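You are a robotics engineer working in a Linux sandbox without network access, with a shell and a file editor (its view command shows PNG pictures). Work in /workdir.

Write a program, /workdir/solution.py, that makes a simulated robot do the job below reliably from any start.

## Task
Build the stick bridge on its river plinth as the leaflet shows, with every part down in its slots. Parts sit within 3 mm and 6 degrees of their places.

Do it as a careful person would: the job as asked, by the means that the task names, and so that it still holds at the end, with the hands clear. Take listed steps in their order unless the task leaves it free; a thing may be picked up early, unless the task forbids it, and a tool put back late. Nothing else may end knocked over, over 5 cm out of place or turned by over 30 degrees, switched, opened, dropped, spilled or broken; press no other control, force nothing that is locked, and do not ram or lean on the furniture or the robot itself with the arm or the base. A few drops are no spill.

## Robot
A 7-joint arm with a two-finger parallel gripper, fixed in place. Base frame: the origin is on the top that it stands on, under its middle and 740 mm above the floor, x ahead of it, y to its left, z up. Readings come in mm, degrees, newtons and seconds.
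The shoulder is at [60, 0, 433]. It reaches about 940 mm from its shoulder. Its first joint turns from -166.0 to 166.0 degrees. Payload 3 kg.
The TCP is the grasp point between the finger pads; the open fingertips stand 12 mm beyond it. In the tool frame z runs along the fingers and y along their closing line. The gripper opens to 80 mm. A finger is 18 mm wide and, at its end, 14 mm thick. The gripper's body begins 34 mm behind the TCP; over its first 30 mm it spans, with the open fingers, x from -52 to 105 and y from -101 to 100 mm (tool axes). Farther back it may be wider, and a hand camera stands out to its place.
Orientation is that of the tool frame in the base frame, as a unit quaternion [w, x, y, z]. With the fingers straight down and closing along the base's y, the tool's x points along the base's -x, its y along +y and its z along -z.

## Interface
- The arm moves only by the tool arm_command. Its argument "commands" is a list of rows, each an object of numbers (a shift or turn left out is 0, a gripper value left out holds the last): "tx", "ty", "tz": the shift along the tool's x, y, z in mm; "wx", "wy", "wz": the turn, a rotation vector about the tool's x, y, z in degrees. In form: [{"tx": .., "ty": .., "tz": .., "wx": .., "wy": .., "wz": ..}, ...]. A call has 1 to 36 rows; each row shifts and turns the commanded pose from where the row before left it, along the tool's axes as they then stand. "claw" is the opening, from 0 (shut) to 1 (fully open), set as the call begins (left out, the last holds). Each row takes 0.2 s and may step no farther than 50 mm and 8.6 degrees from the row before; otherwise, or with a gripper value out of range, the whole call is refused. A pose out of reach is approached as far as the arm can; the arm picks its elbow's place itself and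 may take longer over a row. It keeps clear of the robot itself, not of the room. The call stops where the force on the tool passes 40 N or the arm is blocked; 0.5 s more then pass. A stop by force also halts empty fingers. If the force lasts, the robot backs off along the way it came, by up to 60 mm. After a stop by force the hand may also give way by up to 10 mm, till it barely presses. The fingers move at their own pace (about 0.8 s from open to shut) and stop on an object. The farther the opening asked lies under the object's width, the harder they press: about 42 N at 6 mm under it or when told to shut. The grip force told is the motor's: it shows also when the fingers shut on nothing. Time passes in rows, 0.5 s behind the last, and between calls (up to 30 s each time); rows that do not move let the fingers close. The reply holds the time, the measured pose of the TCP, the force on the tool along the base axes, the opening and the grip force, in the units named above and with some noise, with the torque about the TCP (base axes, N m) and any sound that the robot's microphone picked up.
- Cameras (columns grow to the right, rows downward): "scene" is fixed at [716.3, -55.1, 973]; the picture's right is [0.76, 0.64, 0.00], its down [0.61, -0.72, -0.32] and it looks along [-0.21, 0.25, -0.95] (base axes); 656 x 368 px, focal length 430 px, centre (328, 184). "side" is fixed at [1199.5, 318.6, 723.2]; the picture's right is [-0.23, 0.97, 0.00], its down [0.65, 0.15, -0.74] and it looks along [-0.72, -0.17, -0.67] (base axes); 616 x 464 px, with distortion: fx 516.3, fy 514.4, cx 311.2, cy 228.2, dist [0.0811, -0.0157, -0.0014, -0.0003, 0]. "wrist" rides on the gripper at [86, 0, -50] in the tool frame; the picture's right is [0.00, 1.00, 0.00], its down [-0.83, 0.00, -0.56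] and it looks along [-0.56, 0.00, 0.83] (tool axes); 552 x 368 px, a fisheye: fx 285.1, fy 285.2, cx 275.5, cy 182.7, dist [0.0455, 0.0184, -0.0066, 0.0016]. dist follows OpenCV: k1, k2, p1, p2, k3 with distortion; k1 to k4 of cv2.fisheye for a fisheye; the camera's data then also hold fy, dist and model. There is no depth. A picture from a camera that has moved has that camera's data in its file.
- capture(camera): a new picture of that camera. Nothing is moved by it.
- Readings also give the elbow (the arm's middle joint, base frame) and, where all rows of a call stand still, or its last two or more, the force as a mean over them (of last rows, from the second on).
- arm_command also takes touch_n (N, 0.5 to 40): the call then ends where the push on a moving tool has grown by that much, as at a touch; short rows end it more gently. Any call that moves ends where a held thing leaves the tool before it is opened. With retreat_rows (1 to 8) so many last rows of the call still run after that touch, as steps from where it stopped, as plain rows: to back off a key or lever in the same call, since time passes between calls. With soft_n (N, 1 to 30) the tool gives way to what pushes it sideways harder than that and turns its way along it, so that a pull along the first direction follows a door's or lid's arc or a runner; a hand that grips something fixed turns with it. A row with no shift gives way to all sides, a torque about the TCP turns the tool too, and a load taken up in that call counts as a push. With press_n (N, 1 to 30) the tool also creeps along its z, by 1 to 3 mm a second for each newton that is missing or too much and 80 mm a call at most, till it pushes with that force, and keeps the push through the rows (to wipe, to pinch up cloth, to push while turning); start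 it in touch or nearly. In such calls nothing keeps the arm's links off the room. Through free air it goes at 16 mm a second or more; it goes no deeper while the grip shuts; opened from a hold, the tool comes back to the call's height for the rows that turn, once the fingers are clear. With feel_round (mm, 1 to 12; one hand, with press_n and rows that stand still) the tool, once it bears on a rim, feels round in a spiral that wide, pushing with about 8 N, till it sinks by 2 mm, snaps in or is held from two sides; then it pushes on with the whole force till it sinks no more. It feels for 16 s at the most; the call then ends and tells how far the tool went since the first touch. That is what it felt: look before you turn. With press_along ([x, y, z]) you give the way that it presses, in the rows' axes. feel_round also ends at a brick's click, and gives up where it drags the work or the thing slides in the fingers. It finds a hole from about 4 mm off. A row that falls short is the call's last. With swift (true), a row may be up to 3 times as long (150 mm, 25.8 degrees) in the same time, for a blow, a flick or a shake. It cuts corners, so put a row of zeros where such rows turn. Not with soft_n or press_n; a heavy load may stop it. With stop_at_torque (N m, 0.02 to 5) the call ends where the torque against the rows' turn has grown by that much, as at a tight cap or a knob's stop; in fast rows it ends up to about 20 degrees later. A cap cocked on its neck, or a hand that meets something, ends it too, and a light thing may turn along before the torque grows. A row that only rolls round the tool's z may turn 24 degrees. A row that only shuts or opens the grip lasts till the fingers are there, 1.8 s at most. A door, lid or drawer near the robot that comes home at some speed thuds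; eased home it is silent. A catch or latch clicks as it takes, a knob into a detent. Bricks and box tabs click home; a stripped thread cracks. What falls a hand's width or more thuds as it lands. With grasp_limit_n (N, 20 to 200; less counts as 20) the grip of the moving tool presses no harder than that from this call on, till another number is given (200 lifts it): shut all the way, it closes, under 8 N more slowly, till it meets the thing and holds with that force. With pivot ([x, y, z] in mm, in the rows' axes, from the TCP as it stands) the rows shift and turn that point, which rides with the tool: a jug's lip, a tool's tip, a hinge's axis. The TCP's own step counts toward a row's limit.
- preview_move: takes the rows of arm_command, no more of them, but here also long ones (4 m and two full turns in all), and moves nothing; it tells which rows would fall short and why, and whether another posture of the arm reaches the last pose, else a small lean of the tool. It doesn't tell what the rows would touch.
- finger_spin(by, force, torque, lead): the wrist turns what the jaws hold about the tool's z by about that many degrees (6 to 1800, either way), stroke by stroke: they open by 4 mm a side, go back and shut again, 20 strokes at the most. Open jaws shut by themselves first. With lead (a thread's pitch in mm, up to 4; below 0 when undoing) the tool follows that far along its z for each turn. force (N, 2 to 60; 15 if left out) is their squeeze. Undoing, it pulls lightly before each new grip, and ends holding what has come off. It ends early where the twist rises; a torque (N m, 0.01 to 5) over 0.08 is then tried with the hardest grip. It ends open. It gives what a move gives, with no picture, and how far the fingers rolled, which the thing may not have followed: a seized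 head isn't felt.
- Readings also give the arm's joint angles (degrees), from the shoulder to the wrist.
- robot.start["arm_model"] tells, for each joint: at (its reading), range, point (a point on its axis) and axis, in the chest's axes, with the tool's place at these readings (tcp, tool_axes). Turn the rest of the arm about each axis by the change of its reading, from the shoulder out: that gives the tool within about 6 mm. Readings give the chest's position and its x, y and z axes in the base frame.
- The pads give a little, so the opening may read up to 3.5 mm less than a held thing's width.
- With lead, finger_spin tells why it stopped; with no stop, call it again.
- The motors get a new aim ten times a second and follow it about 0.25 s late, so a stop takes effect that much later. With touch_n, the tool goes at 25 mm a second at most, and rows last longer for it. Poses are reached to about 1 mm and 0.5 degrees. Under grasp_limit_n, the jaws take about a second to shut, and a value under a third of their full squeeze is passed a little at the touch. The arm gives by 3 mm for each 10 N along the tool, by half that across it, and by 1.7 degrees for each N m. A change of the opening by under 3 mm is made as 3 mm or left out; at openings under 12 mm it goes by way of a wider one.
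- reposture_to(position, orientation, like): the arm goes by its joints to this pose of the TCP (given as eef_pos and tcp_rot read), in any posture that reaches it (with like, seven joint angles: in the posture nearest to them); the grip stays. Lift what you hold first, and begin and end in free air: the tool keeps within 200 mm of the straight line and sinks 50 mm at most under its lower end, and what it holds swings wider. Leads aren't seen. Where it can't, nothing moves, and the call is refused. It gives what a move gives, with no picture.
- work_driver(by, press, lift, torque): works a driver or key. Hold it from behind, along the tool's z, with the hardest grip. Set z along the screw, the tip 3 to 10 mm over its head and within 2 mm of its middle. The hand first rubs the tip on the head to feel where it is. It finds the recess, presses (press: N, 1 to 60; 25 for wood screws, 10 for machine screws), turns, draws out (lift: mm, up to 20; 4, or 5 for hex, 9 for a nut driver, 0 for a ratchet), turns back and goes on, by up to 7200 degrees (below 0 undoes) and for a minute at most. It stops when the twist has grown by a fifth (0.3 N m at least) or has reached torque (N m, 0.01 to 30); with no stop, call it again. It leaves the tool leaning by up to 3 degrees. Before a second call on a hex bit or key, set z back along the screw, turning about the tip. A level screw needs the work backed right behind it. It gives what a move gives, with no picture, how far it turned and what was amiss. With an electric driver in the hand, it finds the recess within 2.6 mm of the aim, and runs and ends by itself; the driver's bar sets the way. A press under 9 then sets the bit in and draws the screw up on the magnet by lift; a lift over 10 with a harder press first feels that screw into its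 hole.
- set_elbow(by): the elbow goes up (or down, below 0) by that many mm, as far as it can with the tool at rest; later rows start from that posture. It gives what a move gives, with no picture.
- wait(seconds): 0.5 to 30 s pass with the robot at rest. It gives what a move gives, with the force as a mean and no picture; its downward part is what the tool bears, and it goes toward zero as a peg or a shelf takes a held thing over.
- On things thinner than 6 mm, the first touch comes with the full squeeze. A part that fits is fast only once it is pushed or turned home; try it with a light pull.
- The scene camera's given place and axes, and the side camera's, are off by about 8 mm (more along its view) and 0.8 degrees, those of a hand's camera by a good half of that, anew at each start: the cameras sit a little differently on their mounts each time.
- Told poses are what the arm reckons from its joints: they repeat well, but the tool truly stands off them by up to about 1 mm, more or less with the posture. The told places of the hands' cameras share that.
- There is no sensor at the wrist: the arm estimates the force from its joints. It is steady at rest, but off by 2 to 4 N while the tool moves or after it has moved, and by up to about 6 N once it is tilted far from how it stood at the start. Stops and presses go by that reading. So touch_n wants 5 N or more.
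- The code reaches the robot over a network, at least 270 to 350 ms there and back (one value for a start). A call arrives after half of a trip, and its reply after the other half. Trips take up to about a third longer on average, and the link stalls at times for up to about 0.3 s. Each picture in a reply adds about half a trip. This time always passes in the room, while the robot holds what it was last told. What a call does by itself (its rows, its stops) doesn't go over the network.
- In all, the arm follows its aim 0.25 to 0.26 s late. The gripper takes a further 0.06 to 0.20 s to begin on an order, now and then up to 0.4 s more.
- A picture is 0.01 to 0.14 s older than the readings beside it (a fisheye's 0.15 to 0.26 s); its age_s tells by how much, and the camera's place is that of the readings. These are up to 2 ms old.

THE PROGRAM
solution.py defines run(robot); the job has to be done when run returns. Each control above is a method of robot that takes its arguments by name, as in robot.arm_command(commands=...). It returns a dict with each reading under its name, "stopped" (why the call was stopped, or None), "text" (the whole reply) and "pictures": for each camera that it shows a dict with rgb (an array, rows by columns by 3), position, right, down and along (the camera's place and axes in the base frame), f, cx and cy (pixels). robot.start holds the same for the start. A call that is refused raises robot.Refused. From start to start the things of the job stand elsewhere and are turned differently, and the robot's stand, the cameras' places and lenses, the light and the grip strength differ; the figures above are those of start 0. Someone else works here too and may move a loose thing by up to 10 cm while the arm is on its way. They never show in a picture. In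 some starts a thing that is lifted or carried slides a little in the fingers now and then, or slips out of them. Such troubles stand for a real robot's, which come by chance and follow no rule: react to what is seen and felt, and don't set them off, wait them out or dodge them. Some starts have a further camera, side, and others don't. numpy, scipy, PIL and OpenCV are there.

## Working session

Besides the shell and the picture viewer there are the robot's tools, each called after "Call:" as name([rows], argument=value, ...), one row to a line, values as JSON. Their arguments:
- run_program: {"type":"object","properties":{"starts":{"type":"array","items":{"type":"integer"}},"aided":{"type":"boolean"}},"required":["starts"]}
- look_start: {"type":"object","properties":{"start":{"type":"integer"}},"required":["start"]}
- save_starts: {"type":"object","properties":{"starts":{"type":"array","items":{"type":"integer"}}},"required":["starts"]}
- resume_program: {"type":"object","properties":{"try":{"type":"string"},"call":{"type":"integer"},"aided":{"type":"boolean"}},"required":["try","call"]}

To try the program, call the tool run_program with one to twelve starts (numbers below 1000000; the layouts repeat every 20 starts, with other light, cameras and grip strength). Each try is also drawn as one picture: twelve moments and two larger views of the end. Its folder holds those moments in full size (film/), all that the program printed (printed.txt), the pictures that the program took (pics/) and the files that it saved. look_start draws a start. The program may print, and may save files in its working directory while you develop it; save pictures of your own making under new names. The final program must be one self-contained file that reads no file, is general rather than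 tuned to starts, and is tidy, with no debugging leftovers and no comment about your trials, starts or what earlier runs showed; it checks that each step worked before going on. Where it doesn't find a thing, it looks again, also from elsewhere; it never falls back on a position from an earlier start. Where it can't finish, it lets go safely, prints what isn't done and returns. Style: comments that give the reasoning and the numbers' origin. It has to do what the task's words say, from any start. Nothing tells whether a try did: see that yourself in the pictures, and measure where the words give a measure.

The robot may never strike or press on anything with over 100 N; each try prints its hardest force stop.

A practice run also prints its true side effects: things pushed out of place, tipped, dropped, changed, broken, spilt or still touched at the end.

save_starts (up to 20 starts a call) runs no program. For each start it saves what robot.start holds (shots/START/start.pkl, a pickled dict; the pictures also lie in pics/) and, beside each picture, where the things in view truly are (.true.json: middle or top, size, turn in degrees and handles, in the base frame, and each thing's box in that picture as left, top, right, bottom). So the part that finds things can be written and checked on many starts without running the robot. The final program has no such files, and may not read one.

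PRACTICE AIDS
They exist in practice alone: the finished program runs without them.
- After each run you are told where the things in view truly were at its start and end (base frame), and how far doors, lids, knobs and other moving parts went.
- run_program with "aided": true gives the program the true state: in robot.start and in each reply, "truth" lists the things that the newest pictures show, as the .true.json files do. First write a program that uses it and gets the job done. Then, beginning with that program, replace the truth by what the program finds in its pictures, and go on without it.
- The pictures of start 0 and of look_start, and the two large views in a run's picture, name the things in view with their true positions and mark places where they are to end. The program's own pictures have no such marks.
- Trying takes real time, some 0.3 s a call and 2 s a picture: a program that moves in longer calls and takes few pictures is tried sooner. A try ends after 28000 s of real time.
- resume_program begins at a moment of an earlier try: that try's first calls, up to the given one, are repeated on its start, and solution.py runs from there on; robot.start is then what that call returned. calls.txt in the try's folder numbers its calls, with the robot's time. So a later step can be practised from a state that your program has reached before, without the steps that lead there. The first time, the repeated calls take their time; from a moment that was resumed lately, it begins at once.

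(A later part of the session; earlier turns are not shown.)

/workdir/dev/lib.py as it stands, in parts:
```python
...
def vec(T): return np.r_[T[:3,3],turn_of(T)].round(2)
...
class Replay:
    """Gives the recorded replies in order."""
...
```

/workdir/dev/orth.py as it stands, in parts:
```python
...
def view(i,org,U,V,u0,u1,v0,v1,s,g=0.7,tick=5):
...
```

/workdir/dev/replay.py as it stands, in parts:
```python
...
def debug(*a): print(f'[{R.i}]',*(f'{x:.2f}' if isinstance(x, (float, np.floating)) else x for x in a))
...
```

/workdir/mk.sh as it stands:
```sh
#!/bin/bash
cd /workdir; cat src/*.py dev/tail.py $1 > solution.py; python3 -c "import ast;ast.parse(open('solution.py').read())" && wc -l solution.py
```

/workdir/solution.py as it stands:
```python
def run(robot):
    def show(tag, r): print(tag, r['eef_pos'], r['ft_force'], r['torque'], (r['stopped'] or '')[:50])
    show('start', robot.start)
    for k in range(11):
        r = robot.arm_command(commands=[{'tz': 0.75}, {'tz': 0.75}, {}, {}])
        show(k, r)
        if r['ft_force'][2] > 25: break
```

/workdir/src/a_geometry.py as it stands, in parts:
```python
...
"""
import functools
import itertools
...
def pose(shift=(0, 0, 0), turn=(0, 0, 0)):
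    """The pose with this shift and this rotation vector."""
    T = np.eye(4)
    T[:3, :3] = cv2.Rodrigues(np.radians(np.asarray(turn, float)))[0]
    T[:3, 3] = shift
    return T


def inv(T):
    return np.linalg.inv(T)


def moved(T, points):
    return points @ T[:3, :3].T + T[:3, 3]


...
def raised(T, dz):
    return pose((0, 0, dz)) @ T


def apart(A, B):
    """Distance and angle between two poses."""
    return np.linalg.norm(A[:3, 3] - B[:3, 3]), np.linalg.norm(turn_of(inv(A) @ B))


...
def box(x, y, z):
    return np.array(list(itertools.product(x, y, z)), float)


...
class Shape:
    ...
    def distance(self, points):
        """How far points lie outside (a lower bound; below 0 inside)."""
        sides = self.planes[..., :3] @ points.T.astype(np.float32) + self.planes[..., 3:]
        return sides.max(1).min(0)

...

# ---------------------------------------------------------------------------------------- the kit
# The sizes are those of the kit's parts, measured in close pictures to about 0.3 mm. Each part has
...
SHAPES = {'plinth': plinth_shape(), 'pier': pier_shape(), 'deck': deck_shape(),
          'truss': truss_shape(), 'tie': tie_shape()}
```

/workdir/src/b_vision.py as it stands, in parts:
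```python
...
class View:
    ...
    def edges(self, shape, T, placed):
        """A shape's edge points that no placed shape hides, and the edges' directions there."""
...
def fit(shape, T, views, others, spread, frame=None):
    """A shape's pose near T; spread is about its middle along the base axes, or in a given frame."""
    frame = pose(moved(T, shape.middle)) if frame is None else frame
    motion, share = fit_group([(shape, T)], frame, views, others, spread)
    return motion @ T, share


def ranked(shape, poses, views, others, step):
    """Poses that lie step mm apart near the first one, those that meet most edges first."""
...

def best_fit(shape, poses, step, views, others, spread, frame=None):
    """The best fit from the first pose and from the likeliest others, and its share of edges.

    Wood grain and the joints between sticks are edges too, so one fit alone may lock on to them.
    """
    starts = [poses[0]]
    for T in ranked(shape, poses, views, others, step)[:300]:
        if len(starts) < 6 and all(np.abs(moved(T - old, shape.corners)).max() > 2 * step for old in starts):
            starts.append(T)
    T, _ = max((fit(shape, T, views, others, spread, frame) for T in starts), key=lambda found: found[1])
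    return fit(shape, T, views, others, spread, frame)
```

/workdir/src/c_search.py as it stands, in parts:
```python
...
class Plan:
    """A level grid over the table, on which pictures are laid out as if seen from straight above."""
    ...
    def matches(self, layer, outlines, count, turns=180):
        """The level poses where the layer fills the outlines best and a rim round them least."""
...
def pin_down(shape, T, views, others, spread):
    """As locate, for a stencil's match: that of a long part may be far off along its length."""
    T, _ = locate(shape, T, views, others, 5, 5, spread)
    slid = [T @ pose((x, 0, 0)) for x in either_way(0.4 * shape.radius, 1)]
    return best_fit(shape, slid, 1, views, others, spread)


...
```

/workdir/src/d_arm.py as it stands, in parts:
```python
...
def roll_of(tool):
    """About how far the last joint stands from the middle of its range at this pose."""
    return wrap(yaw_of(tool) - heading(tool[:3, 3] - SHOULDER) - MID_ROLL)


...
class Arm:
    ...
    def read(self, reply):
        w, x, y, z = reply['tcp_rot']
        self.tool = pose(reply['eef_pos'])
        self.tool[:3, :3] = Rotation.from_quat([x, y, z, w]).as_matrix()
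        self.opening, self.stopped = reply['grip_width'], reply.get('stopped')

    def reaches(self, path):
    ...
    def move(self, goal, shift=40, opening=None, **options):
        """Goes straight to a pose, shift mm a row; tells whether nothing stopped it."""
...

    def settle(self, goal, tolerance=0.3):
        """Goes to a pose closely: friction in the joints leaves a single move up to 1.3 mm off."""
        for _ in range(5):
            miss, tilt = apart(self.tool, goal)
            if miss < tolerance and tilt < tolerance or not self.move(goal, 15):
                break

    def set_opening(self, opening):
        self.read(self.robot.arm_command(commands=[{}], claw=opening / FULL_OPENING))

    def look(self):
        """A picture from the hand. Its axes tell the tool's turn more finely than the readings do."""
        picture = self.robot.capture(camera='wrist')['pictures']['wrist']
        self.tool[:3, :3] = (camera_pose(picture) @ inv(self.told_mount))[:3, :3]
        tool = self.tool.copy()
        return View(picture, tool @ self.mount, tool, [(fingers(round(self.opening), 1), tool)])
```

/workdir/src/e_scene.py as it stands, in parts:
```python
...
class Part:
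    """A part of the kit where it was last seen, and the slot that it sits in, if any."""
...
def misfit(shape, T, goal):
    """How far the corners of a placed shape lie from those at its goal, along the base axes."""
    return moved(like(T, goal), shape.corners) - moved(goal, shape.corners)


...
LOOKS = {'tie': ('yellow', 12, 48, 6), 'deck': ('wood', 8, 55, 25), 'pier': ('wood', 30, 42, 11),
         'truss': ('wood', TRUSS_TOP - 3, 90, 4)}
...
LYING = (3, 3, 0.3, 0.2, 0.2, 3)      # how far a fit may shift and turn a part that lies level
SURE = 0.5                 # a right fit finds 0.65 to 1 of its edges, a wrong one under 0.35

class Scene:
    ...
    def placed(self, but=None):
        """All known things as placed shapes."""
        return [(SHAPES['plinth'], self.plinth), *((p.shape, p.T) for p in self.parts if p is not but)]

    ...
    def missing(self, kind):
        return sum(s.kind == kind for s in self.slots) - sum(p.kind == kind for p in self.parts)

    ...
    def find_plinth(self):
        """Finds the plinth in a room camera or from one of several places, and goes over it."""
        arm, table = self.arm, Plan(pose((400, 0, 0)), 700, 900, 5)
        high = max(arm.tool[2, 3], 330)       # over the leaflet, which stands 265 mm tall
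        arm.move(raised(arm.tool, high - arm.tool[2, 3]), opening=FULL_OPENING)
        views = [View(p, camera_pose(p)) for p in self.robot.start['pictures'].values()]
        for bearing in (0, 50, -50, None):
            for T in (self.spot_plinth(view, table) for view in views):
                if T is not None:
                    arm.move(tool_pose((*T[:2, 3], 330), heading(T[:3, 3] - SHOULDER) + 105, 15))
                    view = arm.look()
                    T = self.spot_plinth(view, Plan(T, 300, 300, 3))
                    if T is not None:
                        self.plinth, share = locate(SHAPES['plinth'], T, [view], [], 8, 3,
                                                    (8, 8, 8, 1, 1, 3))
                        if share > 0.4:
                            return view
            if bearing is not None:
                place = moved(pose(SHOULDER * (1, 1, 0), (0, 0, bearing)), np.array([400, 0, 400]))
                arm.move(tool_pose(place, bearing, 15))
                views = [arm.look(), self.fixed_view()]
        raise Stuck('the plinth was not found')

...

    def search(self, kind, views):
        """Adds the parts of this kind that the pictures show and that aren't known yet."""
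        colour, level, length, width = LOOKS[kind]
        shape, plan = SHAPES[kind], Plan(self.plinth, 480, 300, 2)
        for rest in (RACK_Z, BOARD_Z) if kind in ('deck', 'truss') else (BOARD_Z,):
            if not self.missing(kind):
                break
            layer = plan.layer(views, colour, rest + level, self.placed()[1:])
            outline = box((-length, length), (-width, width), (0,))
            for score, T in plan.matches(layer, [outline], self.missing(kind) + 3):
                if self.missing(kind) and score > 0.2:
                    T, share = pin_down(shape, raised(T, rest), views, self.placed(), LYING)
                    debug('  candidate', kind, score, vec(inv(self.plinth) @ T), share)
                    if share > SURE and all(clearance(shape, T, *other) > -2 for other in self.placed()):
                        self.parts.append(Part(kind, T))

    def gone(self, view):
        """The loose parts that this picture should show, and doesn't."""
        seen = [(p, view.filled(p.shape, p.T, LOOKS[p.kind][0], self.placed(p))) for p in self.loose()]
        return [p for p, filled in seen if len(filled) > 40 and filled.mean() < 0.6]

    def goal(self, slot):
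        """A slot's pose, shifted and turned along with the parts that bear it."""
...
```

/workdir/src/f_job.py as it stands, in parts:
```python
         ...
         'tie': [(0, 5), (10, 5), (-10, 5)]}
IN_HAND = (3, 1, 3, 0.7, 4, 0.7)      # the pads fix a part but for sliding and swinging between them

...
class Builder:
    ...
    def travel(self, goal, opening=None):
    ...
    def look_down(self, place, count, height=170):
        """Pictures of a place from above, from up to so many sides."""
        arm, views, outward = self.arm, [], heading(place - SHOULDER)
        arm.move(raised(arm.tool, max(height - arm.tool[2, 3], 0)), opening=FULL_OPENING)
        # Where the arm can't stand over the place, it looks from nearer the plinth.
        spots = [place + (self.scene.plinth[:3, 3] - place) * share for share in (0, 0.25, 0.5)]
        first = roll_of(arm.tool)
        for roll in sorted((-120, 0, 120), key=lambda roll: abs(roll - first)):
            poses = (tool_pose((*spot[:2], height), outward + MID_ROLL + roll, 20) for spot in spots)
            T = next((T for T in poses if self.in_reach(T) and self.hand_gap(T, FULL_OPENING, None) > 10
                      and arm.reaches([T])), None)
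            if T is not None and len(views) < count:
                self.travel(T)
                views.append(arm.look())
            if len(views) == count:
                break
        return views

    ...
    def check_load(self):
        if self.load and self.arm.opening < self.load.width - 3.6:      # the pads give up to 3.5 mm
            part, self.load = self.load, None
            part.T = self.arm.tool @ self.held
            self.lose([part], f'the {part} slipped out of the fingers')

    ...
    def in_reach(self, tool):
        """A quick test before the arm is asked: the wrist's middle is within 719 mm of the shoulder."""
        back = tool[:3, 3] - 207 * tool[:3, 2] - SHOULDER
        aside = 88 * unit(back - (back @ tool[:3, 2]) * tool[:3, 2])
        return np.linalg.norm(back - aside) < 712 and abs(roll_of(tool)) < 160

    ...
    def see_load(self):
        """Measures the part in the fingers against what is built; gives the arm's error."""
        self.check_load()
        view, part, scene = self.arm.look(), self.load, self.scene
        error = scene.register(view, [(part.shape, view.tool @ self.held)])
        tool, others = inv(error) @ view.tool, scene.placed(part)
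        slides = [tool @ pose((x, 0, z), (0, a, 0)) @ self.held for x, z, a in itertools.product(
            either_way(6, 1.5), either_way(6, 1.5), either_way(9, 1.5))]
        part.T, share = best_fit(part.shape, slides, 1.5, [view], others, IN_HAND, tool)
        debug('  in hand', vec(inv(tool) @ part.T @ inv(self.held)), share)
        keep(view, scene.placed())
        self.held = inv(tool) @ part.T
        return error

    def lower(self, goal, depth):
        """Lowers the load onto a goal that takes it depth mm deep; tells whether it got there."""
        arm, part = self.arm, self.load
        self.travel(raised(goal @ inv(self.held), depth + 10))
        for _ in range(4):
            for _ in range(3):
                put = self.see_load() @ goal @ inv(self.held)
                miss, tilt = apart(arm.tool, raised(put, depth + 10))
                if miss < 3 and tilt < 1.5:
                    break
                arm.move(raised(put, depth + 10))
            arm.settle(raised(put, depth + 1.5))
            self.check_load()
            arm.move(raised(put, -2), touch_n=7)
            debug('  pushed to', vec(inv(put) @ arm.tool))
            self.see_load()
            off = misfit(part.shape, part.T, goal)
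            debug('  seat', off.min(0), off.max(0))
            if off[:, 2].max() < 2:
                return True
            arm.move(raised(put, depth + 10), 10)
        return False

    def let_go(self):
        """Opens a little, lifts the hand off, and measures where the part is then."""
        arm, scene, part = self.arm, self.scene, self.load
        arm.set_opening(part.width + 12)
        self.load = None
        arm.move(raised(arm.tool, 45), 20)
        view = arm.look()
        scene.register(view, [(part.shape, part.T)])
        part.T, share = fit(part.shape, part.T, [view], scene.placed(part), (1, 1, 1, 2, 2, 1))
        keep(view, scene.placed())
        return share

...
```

```bash
cd /workdir && cat > /tmp/v.py <<'E'
exec(open('/workdir/dev/lib.py').read())
import re
R=Replay('011_start15'); print([ (j['range']) for j in R.start['arm_model']['joints']] if isinstance(R.start['arm_model'],dict) and 'joints' in R.start['arm_model'] else str(R.start['arm_model'])[:900])
for i,(n,k,r) in enumerate(R.log):
    if n=='arm_command': print(i+1,len(k['commands']),r['eef_pos'],re.search(r'joint angles: (.*)',r['text']).group(1),re.search(r'elbow: (.*)',r['text']).group(1))
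    elif n=='preview_move': print(i+1,r['text'][:200])
print(R.log[33][2].keys())
E
python3 /tmp/v.py
```

```text
{'at': [14.54, -13.08, -33.02, 148.59, -10.43, 42.9, -10.13], 'range': [[-164.0, 164.0], [-99.0, 99.0], [-164.0, 164.0], [6.0, 174.0], [-164.0, 164.0], [-33.0, 179.0], [-209.0, 119.0]], 'point': [[60.0, 0.0, 0.0], [60.0, 0.0, 0.0], [-9.2, -18.0, 307.8], [67.3, -44.6, 323.5], [380.5, -115.6, 97.5], [380.5, -115.6, 97.5], [467.2, -131.1, -9.5]], 'axis': [[0.0, 0.0, 1.0], [-0.251, 0.968, 0.0], [-0.2191, -0.0568, 0.974], [0.3033, 0.9449, 0.1233], [0.6703, -0.1195, -0.7324], [0.1756, 0.9845, 0.0001], [0.0002, 0.0, -1.0]], 'slides': [False, False, False, False, False, False, False], 'tcp': [467.2, -131.0, -109.5], 'tool_axes': [[-1.0, -0.0003, -0.0002], [-0.0003, 1.0, 0.0], [0.0002, 0.0, -1.0]]}
1 1 [467.2, -131.0, 329.7] [14.3, -13.9, -32.7, 148.3, -10.8, 44.0, -9.8] [63.0, -45.2, 756.2]
2 17 [520.2, 160.2, 331.0] [38.5, -3.0, -16.0, 139.0, -23.0, 43.3, -85.1] [123.1, 21.1, 753.0]
4 5 [534.7, 158.2, 168.5] [29.6, 21.2, -9.9, 136.7, 9.9, 22.6, -112.1] [232.1, 82.0, 698.2]
6 12 [534.8, 159.2, 170.8] [12.8, 22.1, -1.0, 145.6, -30.7, -8.3, -160.5] [251.0, 41.9, 694.9]
8 21 [535.2, 157.8, 150.7] [72.5, 47.3, -53.3, 119.0, 39.2, 59.0, -39.5] [203.0, 232.8, 610.9]
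10 15 [533.8, 158.8, 170.2] [92.2, 52.2, -64.7, 132.6, 64.5, 40.3, 37.7] [124.0, 273.9, 599.1]
12 1 [533.5, 158.5, 199.5] [95.9, 50.6, -69.9, 133.9, 61.1, 42.8, 38.9] [109.9, 269.0, 612.1]
13 every row is in reach
14 7 [300.8, 208.0, 200.1] [136.0, 23.2, -94.0, 160.8, 63.1, 48.8, 20.0] [31.1, 141.9, 725.9]
16 1 [300.5, 207.8, 200.1] [136.1, 23.2, -94.1, 160.8, 63.1, 48.9, 20.0] [31.1, 141.9, 725.9]
17 every row is in reach
18 12 [760.1, 204.8, 198.7] [42.1, 66.4, -51.4, 67.9, 65.9, 81.6, 45.1] [334.1, 160.1, 512.2]
20 1 [760.4, 205.8, 201.0] [42.2, 66.3, -51.5, 67.9, 65.9, 81.6, 45.1] [333.1, 159.9, 512.9]
21 every row is in reach
22 6 [530.4, 206.0, 201.1] [78.8, 40.3, -62.0, 125.1, 64.5, 63.6, 26.7] [177.0, 215.0, 649.0]
24 1 [530.7, 206.3, 201.1] [78.7, 40.5, -62.0, 124.9, 64.3, 63.8, 26.9] [177.1, 215.9, 648.0]
25 every row is in reach
26 6 [300.5, 206.4, 201.3] [136.9, 21.9, -95.4, 161.0, 61.6, 48.1, 20.5] [36.0, 135.1, 729.1]
28 every row is in reach
29 15 [300.3, 208.5, 201.9] [144.2, 19.0, -91.1, 160.6, 12.6, 37.2, -46.8] [25.9, 125.9, 731.9]
30 1 [300.9, 207.5, 199.7] [142.8, 18.8, -89.9, 160.6, 12.4, 36.8, -46.6] [28.0, 127.0, 732.0]
32 would fall short: row 3 (row 3: joint 4 at its end (1 is at the shoulder); short by 0.0 mm and 14.0 degrees; another posture of the arm reaches the last pose)
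33 every row is in reach
34 15 [344.6, 198.2, 200.3] [128.2, 16.7, -92.2, 172.0, -31.2, -8.4, -110.0] [70.8, 120.0, 737.0]
dict_keys(['stopped', 'text', 't', 'eef_pos', 'tcp_rot', 'ft_force', 'torque', 'grip_width', 'finger_force', 'joint angles', 'elbow', "joints allow a turn about the tool's z of", 'chest position', 'chest axes', 'stops so far', 'stopped in row 14', 'pictures'])
```

```bash
cd /workdir && ls -l --time-style=full-iso runs/011_start*/printed.txt | awk '{print $7,$9}' && python3 - <<'E'
s=open('src/b_vision.py').read()
old=s[s.index("def best_fit("):]
new='''def best_fit(shape, poses, step, views, others, spread, frame=None):
    """The best fit from the first pose and from the likeliest others, and its share of edges.

    Wood grain and the joints between sticks are edges too, so one fit alone may lock on to them.
    The first pose is the expected one: a fit from another must be clearly better.
    """
    starts = [poses[0]]
    for T in ranked(shape, poses, views, others, step)[:300]:
        if len(starts) < 7 and all(np.abs(moved(T - old, shape.corners)).max() > 2 * step for old in starts):
            starts.append(T)
    fits = [fit(shape, T, views, others, spread, frame) for T in starts]
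    T, _ = max(fits, key=lambda found: found[1] + 0.03 * (found is fits[0]))
    return fit(shape, T, views, others, spread, frame)
'''
s=s.replace(old,new)
open('src/b_vision.py','w').write(s)

s=open('src/e_scene.py').read()
old=s[s.index("    def search(self, kind, views):"):s.index("    def gone(self, view):")]
new='''    def search(self, kind, views):
        """Adds the parts of this kind that the pictures show and that aren't known yet."""
        colour, level, length, width = LOOKS[kind]
        shape, plan = SHAPES[kind], Plan(self.plinth, 480, 300, 2)
        for rest in (RACK_Z, BOARD_Z) if kind in ('deck', 'truss') else (BOARD_Z,):
            if not self.missing(kind):
                break
            layer = plan.layer(views, colour, rest + level, self.placed()[1:])
            outline = box((-length, length), (-width, width), (0,))
            for score, T in plan.matches(layer, [outline], self.missing(kind) + 3):
                if self.missing(kind) and score > 0.2:
                    T, share = pin_down(shape, raised(T, rest), views, self.placed(), LYING)
                    filled = np.concatenate([view.filled(shape, T, colour, self.placed()) for view in views])
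                    debug('  candidate', kind, score, vec(inv(self.plinth) @ T), share, np.mean(filled))
                    if share > LIKELY and np.mean(filled) > 0.75 \\
                            and not any(overlap(shape, T, *other) for other in self.placed()):
                        self.parts.append(Part(kind, T))

'''
s=s.replace(old,new)
s=s.replace("SURE = 0.5  ","LIKELY = 0.36\nSURE = 0.5  ")
open('src/e_scene.py','w').write(s)

s=open('src/a_geometry.py').read()
s=s.replace('''# ---------------------------------------------------------------------------------------- the kit''','''def overlap(shape, T, other, other_T):
    """Whether two placed shapes take up the same room, by more than a fit's error."""
    return np.mean(other.distance(moved(inv(other_T) @ T, shape.inner)) < 0) > 0.1


# ---------------------------------------------------------------------------------------- the kit''')
open('src/a_geometry.py','w').write(s)

s=open('src/d_arm.py').read()
old=s[s.index("    def settle("):s.index("    def set_opening")]
new='''    def settle(self, goal, tolerance=0.4):
        """Goes to a pose closely: friction in the joints leaves a single move up to 1.3 mm off."""
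        for _ in range(4):
            miss = (self.tool[:3, 3] - goal[:3, 3]) * (1, 1, 0.5)
            if max(np.linalg.norm(miss), apart(self.tool, goal)[1]) < tolerance or not self.move(goal, 15):
                break

'''
s=s.replace(old,new)
s=s.replace("self.opening, self.stopped = reply['grip_width'], reply.get('stopped')","self.opening, self.stopped = reply['grip_width'], reply.get('stopped')\n        self.force = np.array(reply['ft_force'])")
open('src/d_arm.py','w').write(s)

s=open('src/f_job.py').read()
old=s[s.index("    def lower(self, goal, depth):"):s.index("    def let_go(self):")]
new='''    def lower(self, goal, depth):
        """Lowers the load onto a goal that takes it depth mm deep; tells whether it got there."""
        arm, part = self.arm, self.load
        self.travel(raised(goal @ inv(self.held), depth + 10))
        along = 4 if part.kind == 'truss' else 1.2
        for nudge in (0, 0), (0, 0), (along, 0), (-along, 0), (0, 1.2), (0, -1.2):
            for _ in range(3):
                put = self.see_load() @ goal @ pose((*nudge, 0)) @ inv(self.held)
                miss, tilt = apart(arm.tool, raised(put, depth + 10))
                if miss < 5 and tilt < 1.5:
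                    break
                arm.move(raised(put, depth + 10))
            arm.settle(raised(put, depth + 2))
            self.check_load()
            # At speed, a mere graze of a bevel would read as a touch.
            arm.move(raised(put, -3), 1.2, touch_n=13)
            debug('  pushed to', vec(inv(put) @ arm.tool), arm.force)
            self.see_load()
            off = misfit(part.shape, part.T, goal)
            debug('  seat', off.min(0), off.max(0))
            if off[:, 2].max() < 2:
                return True
            debug('AGAIN', part, off[:, 2].min(), off[:, 2].max())
            arm.move(raised(put, depth + 10), 10)
        return False

'''
s=s.replace(old,new)
s=s.replace('''            if T is not None and len(views) < count:
                self.travel(T)
                views.append(arm.look())
''','''            if T is not None:
                with contextlib.suppress(Retry):
                    self.travel(T)
                views.append(arm.look())
''')
s=s.replace('''        return np.linalg.norm(back - aside) < 712 and abs(roll_of(tool)) < 160''','''        return 215 < np.linalg.norm(back - aside) < 712 and abs(roll_of(tool)) < 160''')
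s=s.replace('''        debug('  in hand', vec(inv(tool) @ part.T @ inv(self.held)), share)
''','''        slide = vec(inv(tool) @ part.T @ inv(self.held))
        debug('SLIDE' if np.abs(slide).max() > 2 or share < 0.5 else '  in hand', part.kind, slide, share)
''')
s=s.replace("IN_HAND = (3, 1, 3, 0.7, 4, 0.7) ","IN_HAND = (2, 1, 2, 0.7, 2, 0.7) ")
open('src/f_job.py','w').write(s)
s=open('src/a_geometry.py').read()
s=s.replace("import functools","import contextlib\nimport functools")
open('src/a_geometry.py','w').write(s)
E
./mk.sh; cat dev/replay.py
```

```text
14:40:17.664144596 runs/011_start0/printed.txt
14:38:26.699532141 runs/011_start1/printed.txt
14:38:04.143531443 runs/011_start11/printed.txt
14:36:12.259527984 runs/011_start15/printed.txt
14:39:55.571534888 runs/011_start9/printed.txt
1222 solution.py
from lib import *
R=Replay(int(sys.argv[1]))
def debug(*a): print(f'[{R.i}]',*(f'{x:.2f}' if isinstance(x, (float, np.floating)) else x for x in a))
np.set_printoptions(precision=2)
try: run(R)
except End as e: print('END',e)
```

```bash
cd /workdir/dev && sed -i 's/R=Replay(int(sys.argv\[1\]))/R=Replay(sys.argv[1],int(sys.argv[2]) if len(sys.argv)>2 else 10**9)/' replay.py && for r in 011_start15 011_start0 011_start9; do python3 replay.py $r 20 | cut -c1-120 | awk '{ $2=""; print }' | head -18; done
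```

```text
calibrated  1.78 1.51 6.93 -0.16 -0.08 0.03 -4.48 2.57 0.6 -0.03 -0.08 0.22] 0.95 (530, 161, 20) 179.73
candidate  0.92 [ 292.28 -112.23 -0.76 0.1 -0.02 89.81] 0.62 0.99
candidate  0.89 [343.12 -46.47 -1.04 -0.1 0.05 89.34] 0.54 0.99
candidate  0.89 [292.55 19.31 -0.45 -0.01 -0.02 89.98] 0.66 0.99
candidate  1.00 [ 217.67 -116.77 7.83 -0.16 0.12 89.9 ] 0.51 1.00
candidate  1.00 [217.93 26.86 7.61 -0.29 -0.16 89.87] 0.48 1.00
candidate  0.96 [-120.83 -130.9 -1.02 -0.46 -0.13 0.08] 0.56 1.00
candidate  0.82 [ 119.92 -129.81 -0.08 0.01 -0.12 -179.87] 0.50 1.00
candidate  0.70 [ 0.11 -130.96 -1.17 -0.47 -0.1 -0.01] 0.60 1.00
candidate  0.95 [-214.6 -40.12 8.44 -0.23 -0.09 89.88] 0.42 1.00
candidate  0.70 [-280.17 -40.66 7.77 -0.04 0.45 89.99] 0.42 1.00
parts  at (239, 275, 18) tie at (187, 209, 18) tie at (238, 143, 19) deck at (313, 279, 27) deck at (312, 135, 27) pi
END  20: preview_move but log has arm_command
calibrated  -0.15 -3.99 0.07 -0.44 0. 2.4 -1.49 0.33 -0.06 0.04 -0.06] 0.88 (482, 254, 19) 44.72
candidate  0.95 [343.19 -44.6 -0.33 -0.02 -0.01 89.61] 0.59 0.99
candidate  0.93 [293.04 19.84 -0.22 0.01 -0.05 90.48] 0.59 0.98
candidate  0.93 [ 292.9 -110.53 -0.53 -0.05 -0.07 89.91] 0.68 0.99
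candidate  1.00 [218.22 27.29 7.48 -0.37 -0.3 89.93] 0.53 1.00
candidate  1.00 [ 218.1 -116.87 7.35 -0.19 -0.21 90.04] 0.50 1.00
candidate  0.99 [ -0.15 -130.34 -0.53 -0.43 -0.1 0.01] 0.59 1.00
candidate  0.98 [-120.34 -130.54 -0.86 -0.07 -0.06 0.31] 0.55 1.00
candidate  0.97 [ 119.59 -129.69 -0.28 -0.08 0.1 -0.06] 0.56 1.00
candidate  0.89 [-215.19 -40.36 7.72 0.02 0.35 90.06] 0.48 1.00
candidate  0.59 [-280.24 -40.72 7.61 -0.05 0.45 90.17] 0.41 1.00
parts  at (757, 464, 19) tie at (676, 474, 19) tie at (768, 382, 19) deck at (618, 427, 27) deck at (719, 325, 27) pi
END  20: preview_move but log has arm_command
calibrated  0.26 3.81 2.23 -0.09 0.32 0.01 2.43 -5.97 0.11 -0.05 0.03 0.19] 0.89 (261, 420, 19) 89.55
candidate  0.92 [ 293.54 -111.3 -0.11 0.04 -0.07 90.18] 0.64 0.99
candidate  0.92 [342.18 -42.25 -0.26 -0.02 -0.08 90.1 ] 0.52 0.96
candidate  0.91 [293.82 20.58 -0.28 -0.16 0.14 89.88] 0.61 0.98
candidate  0.99 [218.18 28.34 8.05 -0.27 -0.12 90.09] 0.55 1.00
candidate  0.99 [ 218.11 -116.73 7.88 0.2 -0.16 89.99] 0.52 1.00
candidate  0.98 [-120.2 -130.5 -0.02 -0.13 0.19 0.35] 0.60 1.00
candidate  0.98 [ 0.01 -130.5 -0.42 -0.3 0.21 -0.18] 0.60 1.00
candidate  0.96 [ 120.09 -130.16 -0.34 -0.17 -0.08 0.75] 0.62 1.00
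candidate  0.97 [-215.29 -39.94 8.04 0.55 0.35 89.89] 0.57 1.00
candidate  0.74 [-280.53 -40.92 7.75 -0.35 0.84 90.35] 0.55 1.00
parts  at (374, 713, 19) tie at (306, 762, 19) tie at (242, 714, 19) deck at (234, 639, 27) deck at (379, 638, 27) pi
END 
```

```bash
cd /workdir && sed -i 's/LIKELY = 0.36/LIKELY = 0.3/; s/np.mean(filled) > 0.75/np.mean(filled) > 0.85/' src/e_scene.py && ./mk.sh
```

```text
1222 solution.py
```

Call:
run_program(starts=[20,21,22,23,26,29,31,35,25,37])

```text
start 20: the program ran to its end; ended at 334 s after 222 calls; force stops 0; side effects: none; picture: runs/014_start20/film.png
truly, at the start (base frame, mm): bridge pier middle [489.0, 77.0, 39.0], turned 135.0 degrees; bridge pier middle [573.0, 162.0, 39.0], turned 135.0 degrees; bridge pier middle [658.0, 247.0, 39.0], turned 135.0 degrees; road deck middle [718.0, 325.0, 31.0], turned 135.0 degrees; road deck middle [617.0, 427.0, 31.0], turned 135.0 degrees; side truss middle [358.0, 74.0, 57.0], turned 135.0 degrees; side truss middle [312.0, 28.0, 57.0], turned 135.0 degrees; cross tie middle [766.0, 383.0, 26.0], turned 45.0 degrees; cross tie middle [674.0, 474.0, 26.0], turned 45.0 degrees; cross tie middle [755.0, 464.0, 26.0], turned 45.0 degrees
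truly, at the end (base frame, mm): bridge pier middle [402.0, 173.0, 43.0], turned -135.0 degrees; bridge pier middle [483.0, 254.0, 43.0], turned -135.0 degrees; bridge pier middle [563.0, 334.0, 43.0], turned -135.0 degrees; road deck middle [523.0, 294.0, 57.0], turned 45.0 degrees; road deck middle [443.0, 213.0, 57.0], turned 45.0 degrees; side truss middle [460.0, 277.0, 83.0], turned 45.0 degrees; side truss middle [506.0, 231.0, 83.0], turned 45.0 degrees; cross tie middle [443.0, 213.0, 114.0], turned 46.0 degrees; cross tie middle [483.0, 254.0, 114.0], turned 46.0 degrees; cross tie middle [524.0, 294.0, 114.0], turned 45.0 degrees; river plinth middle [482.0, 254.0, 25.0], turned 45.0 degrees; red craft board middle [513.0, 222.0, 18.0], turned 45.0 degrees; stick bridge leaflet middle [253.0, 444.0, 133.0], turned 42.0 degrees
[188] SLIDE tie [-2.05  0.13 -0.66 -0.1   1.54  0.49] 0.96
[212] SLIDE tie [ 2.55  0.21  1.75  0.15  0.57 -0.23] 0.99
calls 222 pictures 48 previews 12 t [334.1] cpu 23

start 21: the program ran to its end; ended at 338 s after 221 calls; force stops 0; side effects: none; picture: runs/014_start21/film.png
truly, at the start (base frame, mm): bridge pier middle [466.0, 453.0, 39.0], turned -45.0 degrees; bridge pier middle [381.0, 368.0, 39.0], turned -45.0 degrees; bridge pier middle [296.0, 284.0, 39.0], turned -45.0 degrees; road deck middle [236.0, 205.0, 31.0], turned -45.0 degrees; road deck middle [338.0, 103.0, 31.0], turned -45.0 degrees; side truss middle [597.0, 457.0, 57.0], turned -45.0 degrees; side truss middle [643.0, 503.0, 57.0], turned -45.0 degrees; cross tie middle [189.0, 148.0, 26.0], turned -135.0 degrees; cross tie middle [281.0, 56.0, 26.0], turned -135.0 degrees; cross tie middle [199.0, 66.0, 26.0], turned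 -135.0 degrees; red craft board middle [441.0, 308.0, 18.0], turned -135.0 degrees; river plinth middle [473.0, 276.0, 25.0], turned -135.0 degrees
truly, at the end (base frame, mm): bridge pier middle [555.0, 357.0, 43.0], turned 45.0 degrees; bridge pier middle [474.0, 277.0, 43.0], turned 45.0 degrees; bridge pier middle [393.0, 196.0, 43.0], turned 45.0 degrees; road deck middle [434.0, 237.0, 57.0], turned -135.0 degrees; road deck middle [515.0, 316.0, 57.0], turned 45.0 degrees; side truss middle [498.0, 254.0, 83.0], turned -135.0 degrees; side truss middle [451.0, 300.0, 83.0], turned -135.0 degrees; cross tie middle [515.0, 317.0, 114.0], turned -135.0 degrees; cross tie middle [475.0, 277.0, 114.0], turned -135.0 degrees; cross tie middle [435.0, 237.0, 114.0], turned -135.0 degrees; river plinth middle [474.0, 276.0, 25.0], turned -135.0 degrees; red craft board middle [441.0, 308.0, 18.0], turned -135.0 degrees; stick bridge leaflet middle [761.0, 169.0, 133.0], turned -132.0 degrees
[34] AGAIN pier at (554, 357, 29) 4.98 5.43
[154] AGAIN truss at (451, 300, 55) 0.58 2.09
calls 221 pictures 51 previews 12 t [338.1] cpu 28

start 22: the program ran to its end; ended at 428 s after 259 calls; force stops 0; side effects: none; picture: runs/014_start22/film.png
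truly, at the start (base frame, mm): bridge pier middle [489.0, 77.0, 39.0], turned 135.0 degrees; bridge pier middle [573.0, 162.0, 39.0], turned 135.0 degrees; bridge pier middle [658.0, 247.0, 39.0], turned 135.0 degrees; road deck middle [718.0, 325.0, 31.0], turned 135.0 degrees; road deck middle [617.0, 427.0, 31.0], turned 135.0 degrees; side truss middle [358.0, 74.0, 57.0], turned 135.0 degrees; side truss middle [312.0, 28.0, 57.0], turned 135.0 degrees; cross tie middle [766.0, 383.0, 26.0], turned 45.0 degrees; cross tie middle [674.0, 475.0, 26.0], turned 45.0 degrees; cross tie middle [755.0, 464.0, 26.0], turned 45.0 degrees; red craft board middle [513.0, 222.0, 18.0], turned 45.0 degrees
truly, at the end (base frame, mm): bridge pier middle [401.0, 173.0, 43.0], turned -135.0 degrees; bridge pier middle [518.0, 190.0, 47.0], turned -126.0 degrees; bridge pier middle [482.0, 254.0, 43.0], turned -135.0 degrees; road deck middle [718.0, 325.0, 31.0], turned 135.0 degrees; road deck middle [617.0, 427.0, 31.0], turned 135.0 degrees; side truss middle [358.0, 74.0, 57.0], turned 135.0 degrees; side truss middle [312.0, 28.0, 57.0], turned 135.0 degrees; cross tie middle [766.0, 383.0, 26.0], turned 45.0 degrees; cross tie middle [674.0, 475.0, 26.0], turned 45.0 degrees; cross tie middle [755.0, 464.0, 26.0], turned 45.0 degrees; red craft board middle [513.0, 222.0, 18.0], turned 45.0 degrees; river plinth middle [482.0, 254.0, 25.0], turned 45.0 degrees; stick bridge leaflet middle [324.0, 446.0, 133.0], turned 46.0 degrees
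[48] RETRY the pier at (511, 225, 66) slipped out of the fingers
[72] AGAIN pier at (481, 255, 28) 4.75 5.28
[86] RETRY moved: pier at (536, 203, 19)
[97] RETRY moved: pier at (530, 181, 19)
[151] RETRY moved: pier at (530, 181, 19)
[205] RETRY moved: pier at (530, 181, 19)
[258] RETRY moved: pier at (530, 181, 19)
Not done: the pier at (114, 0, 4) of the plinth failed again and again
calls 259 pictures 69 previews 56 t [428.0] cpu 76

start 23: the program ran to its end; ended at 296 s after 202 calls; force stops 0; side effects: tb truss1 is still touched; picture: runs/014_start23/film.png
truly, at the start (base frame, mm): bridge pier middle [466.0, 453.0, 39.0], turned -45.0 degrees; bridge pier middle [381.0, 368.0, 39.0], turned -45.0 degrees; bridge pier middle [296.0, 283.0, 39.0], turned -45.0 degrees; road deck middle [236.0, 205.0, 31.0], turned -45.0 degrees; road deck middle [338.0, 103.0, 31.0], turned -45.0 degrees; side truss middle [597.0, 457.0, 57.0], turned -45.0 degrees; side truss middle [643.0, 503.0, 57.0], turned -45.0 degrees; cross tie middle [189.0, 148.0, 26.0], turned -135.0 degrees; cross tie middle [281.0, 56.0, 26.0], turned -135.0 degrees; cross tie middle [199.0, 66.0, 26.0], turned -135.0 degrees; red craft board middle [441.0, 308.0, 18.0], turned -135.0 degrees; river plinth middle [473.0, 276.0, 25.0], turned -135.0 degrees
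truly, at the end (base frame, mm): bridge pier middle [554.0, 357.0, 43.0], turned 45.0 degrees; bridge pier middle [474.0, 276.0, 43.0], turned 45.0 degrees; bridge pier middle [392.0, 196.0, 43.0], turned 45.0 degrees; road deck middle [433.0, 236.0, 57.0], turned -135.0 degrees; road deck middle [514.0, 317.0, 57.0], turned -135.0 degrees; side truss middle [497.0, 253.0, 83.0], turned -135.0 degrees; side truss middle [450.0, 301.0, 201.0], turned -135.0 degrees; cross tie middle [189.0, 148.0, 26.0], turned -135.0 degrees; cross tie middle [281.0, 56.0, 26.0], turned -135.0 degrees; cross tie middle [199.0, 66.0, 26.0], turned -135.0 degrees; river plinth middle [473.0, 276.0, 25.0], turned -135.0 degrees; red craft board middle [441.0, 308.0, 18.0], turned -135.0 degrees; stick bridge leaflet middle [727.0, 155.0, 133.0], turned -140.0 degrees
[36] SLIDE pier [-0.47  0.06 -0.    0.21  3.15  0.25] 0.86
[36] AGAIN pier at (554, 357, 25) -0.56 4.74
[66] AGAIN pier at (473, 276, 27) 4.24 4.74
[169] AGAIN truss at (451, 300, 58) 5.40 5.56
[177] AGAIN truss at (451, 299, 58) 3.29 6.58
[183] AGAIN truss at (449, 298, 55) 2.01 2.50
[190] AGAIN truss at (453, 302, 61) 6.31 9.15
[195] AGAIN truss at (450, 299, 58) 5.08 5.52
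[200] AGAIN truss at (450, 302, 64) 10.60 11.35
Not done: the truss at (0, -33, 34) of the plinth doesn't go in
calls 202 pictures 50 previews 9 t [296.2] cpu 26

start 26: the program ran to its end; ended at 369 s after 243 calls; force stops 0; side effects: none; picture: runs/014_start26/film.png
truly, at the start (base frame, mm): bridge pier middle [400.0, -241.0, 39.0], turned 90.0 degrees; bridge pier middle [520.0, -241.0, 39.0], turned 90.0 degrees; bridge pier middle [640.0, -241.0, 39.0], turned 90.0 degrees; road deck middle [738.0, -228.0, 31.0], turned 90.0 degrees; road deck middle [738.0, -84.0, 31.0], turned 90.0 degrees; side truss middle [305.0, -151.0, 57.0], turned 90.0 degrees; side truss middle [240.0, -151.0, 57.0], turned 90.0 degrees; cross tie middle [812.0, -221.0, 26.0], turned 0.0 degrees; cross tie middle [812.0, -91.0, 26.0], turned 0.0 degrees; cross tie middle [862.0, -156.0, 26.0], turned 0.0 degrees; stick bridge leaflet middle [562.0, 194.0, 133.0], turned 7.0 degrees; river plinth middle [520.0, -111.0, 25.0], turned 0.0 degrees; red craft board middle [520.0, -156.0, 18.0], turned 0.0 degrees
truly, at the end (base frame, mm): bridge pier middle [406.0, -112.0, 43.0], turned -180.0 degrees; bridge pier middle [520.0, -112.0, 43.0], turned 180.0 degrees; bridge pier middle [634.0, -112.0, 43.0], turned 180.0 degrees; road deck middle [577.0, -112.0, 57.0], turned 0.0 degrees; road deck middle [464.0, -112.0, 57.0], turned 0.0 degrees; side truss middle [521.0, -79.0, 83.0], turned 0.0 degrees; side truss middle [521.0, -145.0, 83.0], turned 0.0 degrees; cross tie middle [464.0, -112.0, 114.0], turned 0.0 degrees; cross tie middle [521.0, -112.0, 114.0], turned 0.0 degrees; cross tie middle [578.0, -112.0, 114.0], turned 0.0 degrees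; river plinth middle [520.0, -112.0, 25.0], turned 0.0 degrees; red craft board middle [520.0, -156.0, 18.0], turned 0.0 degrees; stick bridge leaflet middle [562.0, 194.0, 133.0], turned 7.0 degrees
[65] RETRY moved: pier at (641, -240, 19)
[209] SLIDE tie [ 1.08  0.19 -1.37 -0.   -3.78  0.01] 0.86
[214] AGAIN tie at (464, -111, 109) 1.11 2.63
calls 243 pictures 53 previews 15 t [369.2] cpu 27

start 29: the program ran to its end; ended at 418 s after 284 calls; force stops 0; side effects: none; picture: runs/014_start29/film.png
truly, at the start (base frame, mm): bridge pier middle [391.0, 300.0, 39.0], turned 180.0 degrees; bridge pier middle [391.0, 420.0, 39.0], turned 180.0 degrees; bridge pier middle [391.0, 540.0, 39.0], turned 180.0 degrees; road deck middle [378.0, 638.0, 31.0], turned 180.0 degrees; road deck middle [234.0, 638.0, 31.0], turned 180.0 degrees; side truss middle [301.0, 205.0, 57.0], turned 180.0 degrees; side truss middle [301.0, 140.0, 57.0], turned 180.0 degrees; cross tie middle [371.0, 712.0, 26.0], turned 90.0 degrees; cross tie middle [241.0, 712.0, 26.0], turned 90.0 degrees; cross tie middle [306.0, 762.0, 26.0], turned 90.0 degrees; stick bridge leaflet middle [-5.0, 470.0, 133.0], turned 83.0 degrees; river plinth middle [261.0, 420.0, 25.0], turned 90.0 degrees; red craft board middle [306.0, 420.0, 18.0], turned 90.0 degrees
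truly, at the end (base frame, mm): bridge pier middle [262.0, 307.0, 43.0], turned -90.0 degrees; bridge pier middle [262.0, 421.0, 43.0], turned -90.0 degrees; bridge pier middle [261.0, 535.0, 43.0], turned -90.0 degrees; road deck middle [262.0, 478.0, 57.0], turned 90.0 degrees; road deck middle [261.0, 364.0, 57.0], turned 90.0 degrees; side truss middle [229.0, 421.0, 83.0], turned -90.0 degrees; side truss middle [295.0, 421.0, 83.0], turned -90.0 degrees; cross tie middle [261.0, 365.0, 114.0], turned 90.0 degrees; cross tie middle [261.0, 422.0, 114.0], turned 90.0 degrees; cross tie middle [262.0, 479.0, 114.0], turned 90.0 degrees; river plinth middle [262.0, 421.0, 25.0], turned 90.0 degrees; red craft board middle [306.0, 420.0, 18.0], turned 90.0 degrees; stick bridge leaflet middle [-5.0, 470.0, 133.0], turned 83.0 degrees
[43] RETRY moved: pier at (391, 420, 19)
[67] AGAIN pier at (261, 420, 28) 4.64 4.75
[73] AGAIN pier at (261, 420, 28) 4.91 5.11
[81] SLIDE pier [-0.04 -0.05 -0.04 -0.29  3.19  0.08] 0.88
[81] AGAIN pier at (262, 420, 25) -0.46 5.04
[89] AGAIN pier at (260, 421, 28) 4.83 4.91
[125] SLIDE deck [0.32 0.5  4.56 0.13 0.11 0.28] 0.58
[210] SLIDE tie [ 0.38  0.08  2.03  0.05 -0.24 -0.28] 0.77
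[251] SLIDE tie [ 4.18  0.27 -1.95 -0.34 -6.12  0.6 ] 0.81
[259] AGAIN tie at (261, 478, 111) 2.22 3.95
[264] AGAIN tie at (261, 478, 110) 1.53 2.78
[272] AGAIN tie at (260, 478, 110) 1.44 2.75
calls 284 pictures 67 previews 15 t [418.0] cpu 29

start 31: the program ran to its end; ended at 318 s after 209 calls; force stops 0; side effects: none; picture: runs/014_start31/film.png
truly, at the start (base frame, mm): bridge pier middle [441.0, 300.0, 39.0], turned 180.0 degrees; bridge pier middle [441.0, 420.0, 39.0], turned 180.0 degrees; bridge pier middle [441.0, 540.0, 39.0], turned 180.0 degrees; road deck middle [428.0, 638.0, 31.0], turned 180.0 degrees; road deck middle [284.0, 638.0, 31.0], turned 180.0 degrees; side truss middle [351.0, 205.0, 57.0], turned 180.0 degrees; side truss middle [351.0, 140.0, 57.0], turned 180.0 degrees; cross tie middle [421.0, 712.0, 26.0], turned 90.0 degrees; cross tie middle [291.0, 712.0, 26.0], turned 90.0 degrees; cross tie middle [356.0, 762.0, 26.0], turned 90.0 degrees; stick bridge leaflet middle [33.0, 508.0, 133.0], turned 91.0 degrees; river plinth middle [311.0, 420.0, 25.0], turned 90.0 degrees; red craft board middle [356.0, 420.0, 18.0], turned 90.0 degrees
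truly, at the end (base frame, mm): bridge pier middle [312.0, 307.0, 43.0], turned -90.0 degrees; bridge pier middle [312.0, 421.0, 43.0], turned -90.0 degrees; bridge pier middle [312.0, 535.0, 43.0], turned -90.0 degrees; road deck middle [312.0, 478.0, 57.0], turned 90.0 degrees; road deck middle [312.0, 364.0, 57.0], turned 90.0 degrees; side truss middle [279.0, 421.0, 83.0], turned -90.0 degrees; side truss middle [345.0, 421.0, 83.0], turned -90.0 degrees; cross tie middle [312.0, 364.0, 114.0], turned 90.0 degrees; cross tie middle [312.0, 422.0, 114.0], turned 90.0 degrees; cross tie middle [312.0, 478.0, 114.0], turned 89.0 degrees; river plinth middle [312.0, 421.0, 25.0], turned 90.0 degrees; red craft board middle [356.0, 420.0, 18.0], turned 90.0 degrees; stick bridge leaflet middle [33.0, 508.0, 133.0], turned 91.0 degrees
calls 209 pictures 47 previews 12 t [317.5] cpu 26

start 35: the program ran to its end; ended at 387 s after 259 calls; force stops 1, the hardest at 43 N; side effects: none; picture: runs/014_start35/film.png
truly, at the start (base frame, mm): bridge pier middle [650.0, 291.0, 39.0], turned -90.0 degrees; bridge pier middle [530.0, 291.0, 39.0], turned -90.0 degrees; bridge pier middle [410.0, 291.0, 39.0], turned -90.0 degrees; road deck middle [312.0, 278.0, 31.0], turned -90.0 degrees; road deck middle [312.0, 134.0, 31.0], turned -90.0 degrees; side truss middle [745.0, 201.0, 57.0], turned -90.0 degrees; side truss middle [810.0, 201.0, 57.0], turned -90.0 degrees; cross tie middle [238.0, 271.0, 26.0], turned 180.0 degrees; cross tie middle [238.0, 141.0, 26.0], turned -180.0 degrees; cross tie middle [188.0, 206.0, 26.0], turned 180.0 degrees; stick bridge leaflet middle [576.0, -114.0, 133.0], turned 168.0 degrees; river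 plinth middle [530.0, 161.0, 25.0], turned -180.0 degrees
truly, at the end (base frame, mm): bridge pier middle [645.0, 162.0, 43.0], turned 0.0 degrees; bridge pier middle [531.0, 162.0, 43.0], turned 0.0 degrees; bridge pier middle [416.0, 161.0, 43.0], turned 0.0 degrees; road deck middle [474.0, 162.0, 57.0], turned 180.0 degrees; road deck middle [588.0, 161.0, 57.0], turned -180.0 degrees; side truss middle [531.0, 129.0, 83.0], turned -180.0 degrees; side truss middle [531.0, 195.0, 83.0], turned -180.0 degrees; cross tie middle [531.0, 162.0, 114.0], turned -180.0 degrees; cross tie middle [588.0, 162.0, 114.0], turned 180.0 degrees; cross tie middle [475.0, 162.0, 114.0], turned -180.0 degrees; river plinth middle [531.0, 162.0, 25.0], turned -180.0 degrees; red craft board middle [530.0, 206.0, 18.0], turned 180.0 degrees; stick bridge leaflet middle [576.0, -114.0, 133.0], turned 168.0 degrees
[91] SLIDE deck [ 0.62 -0.01 -2.06  0.59  0.82  0.45] 0.75
[151] SLIDE truss [-0.55 -0.4  -0.02  0.13 -0.58  0.02] 0.47
[157] SLIDE truss [-0.07 -0.19  0.11 -0.57 -0.42 -0.29] 0.50
[157] AGAIN truss at (532, 195, 64) 10.10 12.13
[159] SLIDE truss [-1.58  0.    1.1  -0.19 -0.72  0.04] 0.50
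[165] AGAIN truss at (533, 194, 64) 8.09 13.85
[167] SLIDE truss [0.12 0.26 0.16 0.53 0.57 0.43] 0.48
[169] SLIDE truss [ 2.19 -0.02 -1.65  0.06  0.65 -0.08] 0.48
[175] AGAIN truss at (529, 191, 60) 2.81 10.65
[185] AGAIN truss at (535, 195, 68) 12.30 17.66
[247] SLIDE tie [ 4.06  0.84  2.95 -0.77  1.97  0.9 ] 0.99
calls 259 pictures 61 previews 12 t [387.2] cpu 29

start 25: the program ran to its end; ended at 327 s after 217 calls; force stops 0; side effects: none; picture: runs/014_start25/film.png
truly, at the start (base frame, mm): bridge pier middle [650.0, 291.0, 39.0], turned -90.0 degrees; bridge pier middle [530.0, 291.0, 39.0], turned -90.0 degrees; bridge pier middle [410.0, 291.0, 39.0], turned -90.0 degrees; road deck middle [312.0, 278.0, 31.0], turned -90.0 degrees; road deck middle [312.0, 134.0, 31.0], turned -90.0 degrees; side truss middle [745.0, 201.0, 57.0], turned -90.0 degrees; side truss middle [810.0, 201.0, 57.0], turned -90.0 degrees; cross tie middle [238.0, 271.0, 26.0], turned 180.0 degrees; cross tie middle [238.0, 141.0, 26.0], turned -180.0 degrees; cross tie middle [188.0, 206.0, 26.0], turned 180.0 degrees
truly, at the end (base frame, mm): bridge pier middle [644.0, 161.0, 43.0], turned 0.0 degrees; bridge pier middle [530.0, 161.0, 43.0], turned 0.0 degrees; bridge pier middle [416.0, 161.0, 43.0], turned 0.0 degrees; road deck middle [474.0, 161.0, 57.0], turned -180.0 degrees; road deck middle [587.0, 161.0, 57.0], turned 180.0 degrees; side truss middle [531.0, 128.0, 83.0], turned -180.0 degrees; side truss middle [530.0, 194.0, 83.0], turned -180.0 degrees; cross tie middle [530.0, 161.0, 114.0], turned -180.0 degrees; cross tie middle [587.0, 161.0, 114.0], turned -179.0 degrees; cross tie middle [474.0, 161.0, 114.0], turned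 -180.0 degrees; river plinth middle [530.0, 161.0, 25.0], turned -180.0 degrees; red craft board middle [530.0, 206.0, 18.0], turned -180.0 degrees; stick bridge leaflet middle [402.0, -86.0, 133.0], turned 173.0 degrees
[186] SLIDE tie [ 2.38 -0.43  1.84 -0.47  0.39  0.52] 0.98
calls 217 pictures 47 previews 12 t [326.4] cpu 28

start 37: the program ran to its end; ended at 340 s after 220 calls; force stops 0; side effects: none; picture: runs/014_start37/film.png
truly, at the start (base frame, mm): bridge pier middle [650.0, 291.0, 39.0], turned -90.0 degrees; bridge pier middle [530.0, 291.0, 39.0], turned -90.0 degrees; bridge pier middle [410.0, 291.0, 39.0], turned -90.0 degrees; road deck middle [312.0, 278.0, 31.0], turned -90.0 degrees; road deck middle [312.0, 134.0, 31.0], turned -90.0 degrees; side truss middle [745.0, 201.0, 57.0], turned -90.0 degrees; side truss middle [810.0, 201.0, 57.0], turned -90.0 degrees; cross tie middle [238.0, 271.0, 26.0], turned 180.0 degrees; cross tie middle [238.0, 141.0, 26.0], turned -180.0 degrees; cross tie middle [188.0, 206.0, 26.0], turned 180.0 degrees; river plinth middle [530.0, 161.0, 25.0], turned -180.0 degrees; stick bridge leaflet middle [584.0, -131.0, 133.0], turned 164.0 degrees; red craft board middle [530.0, 206.0, 18.0], turned -180.0 degrees
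truly, at the end (base frame, mm): bridge pier middle [645.0, 162.0, 43.0], turned 0.0 degrees; bridge pier middle [530.0, 162.0, 43.0], turned 0.0 degrees; bridge pier middle [417.0, 161.0, 43.0], turned 0.0 degrees; road deck middle [473.0, 162.0, 57.0], turned -180.0 degrees; road deck middle [587.0, 162.0, 57.0], turned -180.0 degrees; side truss middle [530.0, 129.0, 83.0], turned -180.0 degrees; side truss middle [530.0, 195.0, 83.0], turned -180.0 degrees; cross tie middle [531.0, 162.0, 114.0], turned 180.0 degrees; cross tie middle [587.0, 162.0, 114.0], turned 179.0 degrees; cross tie middle [473.0, 162.0, 114.0], turned 180.0 degrees; river plinth middle [530.0, 161.0, 25.0], turned -180.0 degrees; red craft board middle [530.0, 206.0, 18.0], turned -180.0 degrees; stick bridge leaflet middle [584.0, -131.0, 133.0], turned 164.0 degrees
[189] SLIDE tie [ 3.39 -0.18  1.73 -0.4   0.84  0.42] 0.99
calls 220 pictures 48 previews 12 t [339.5] cpu 26
```

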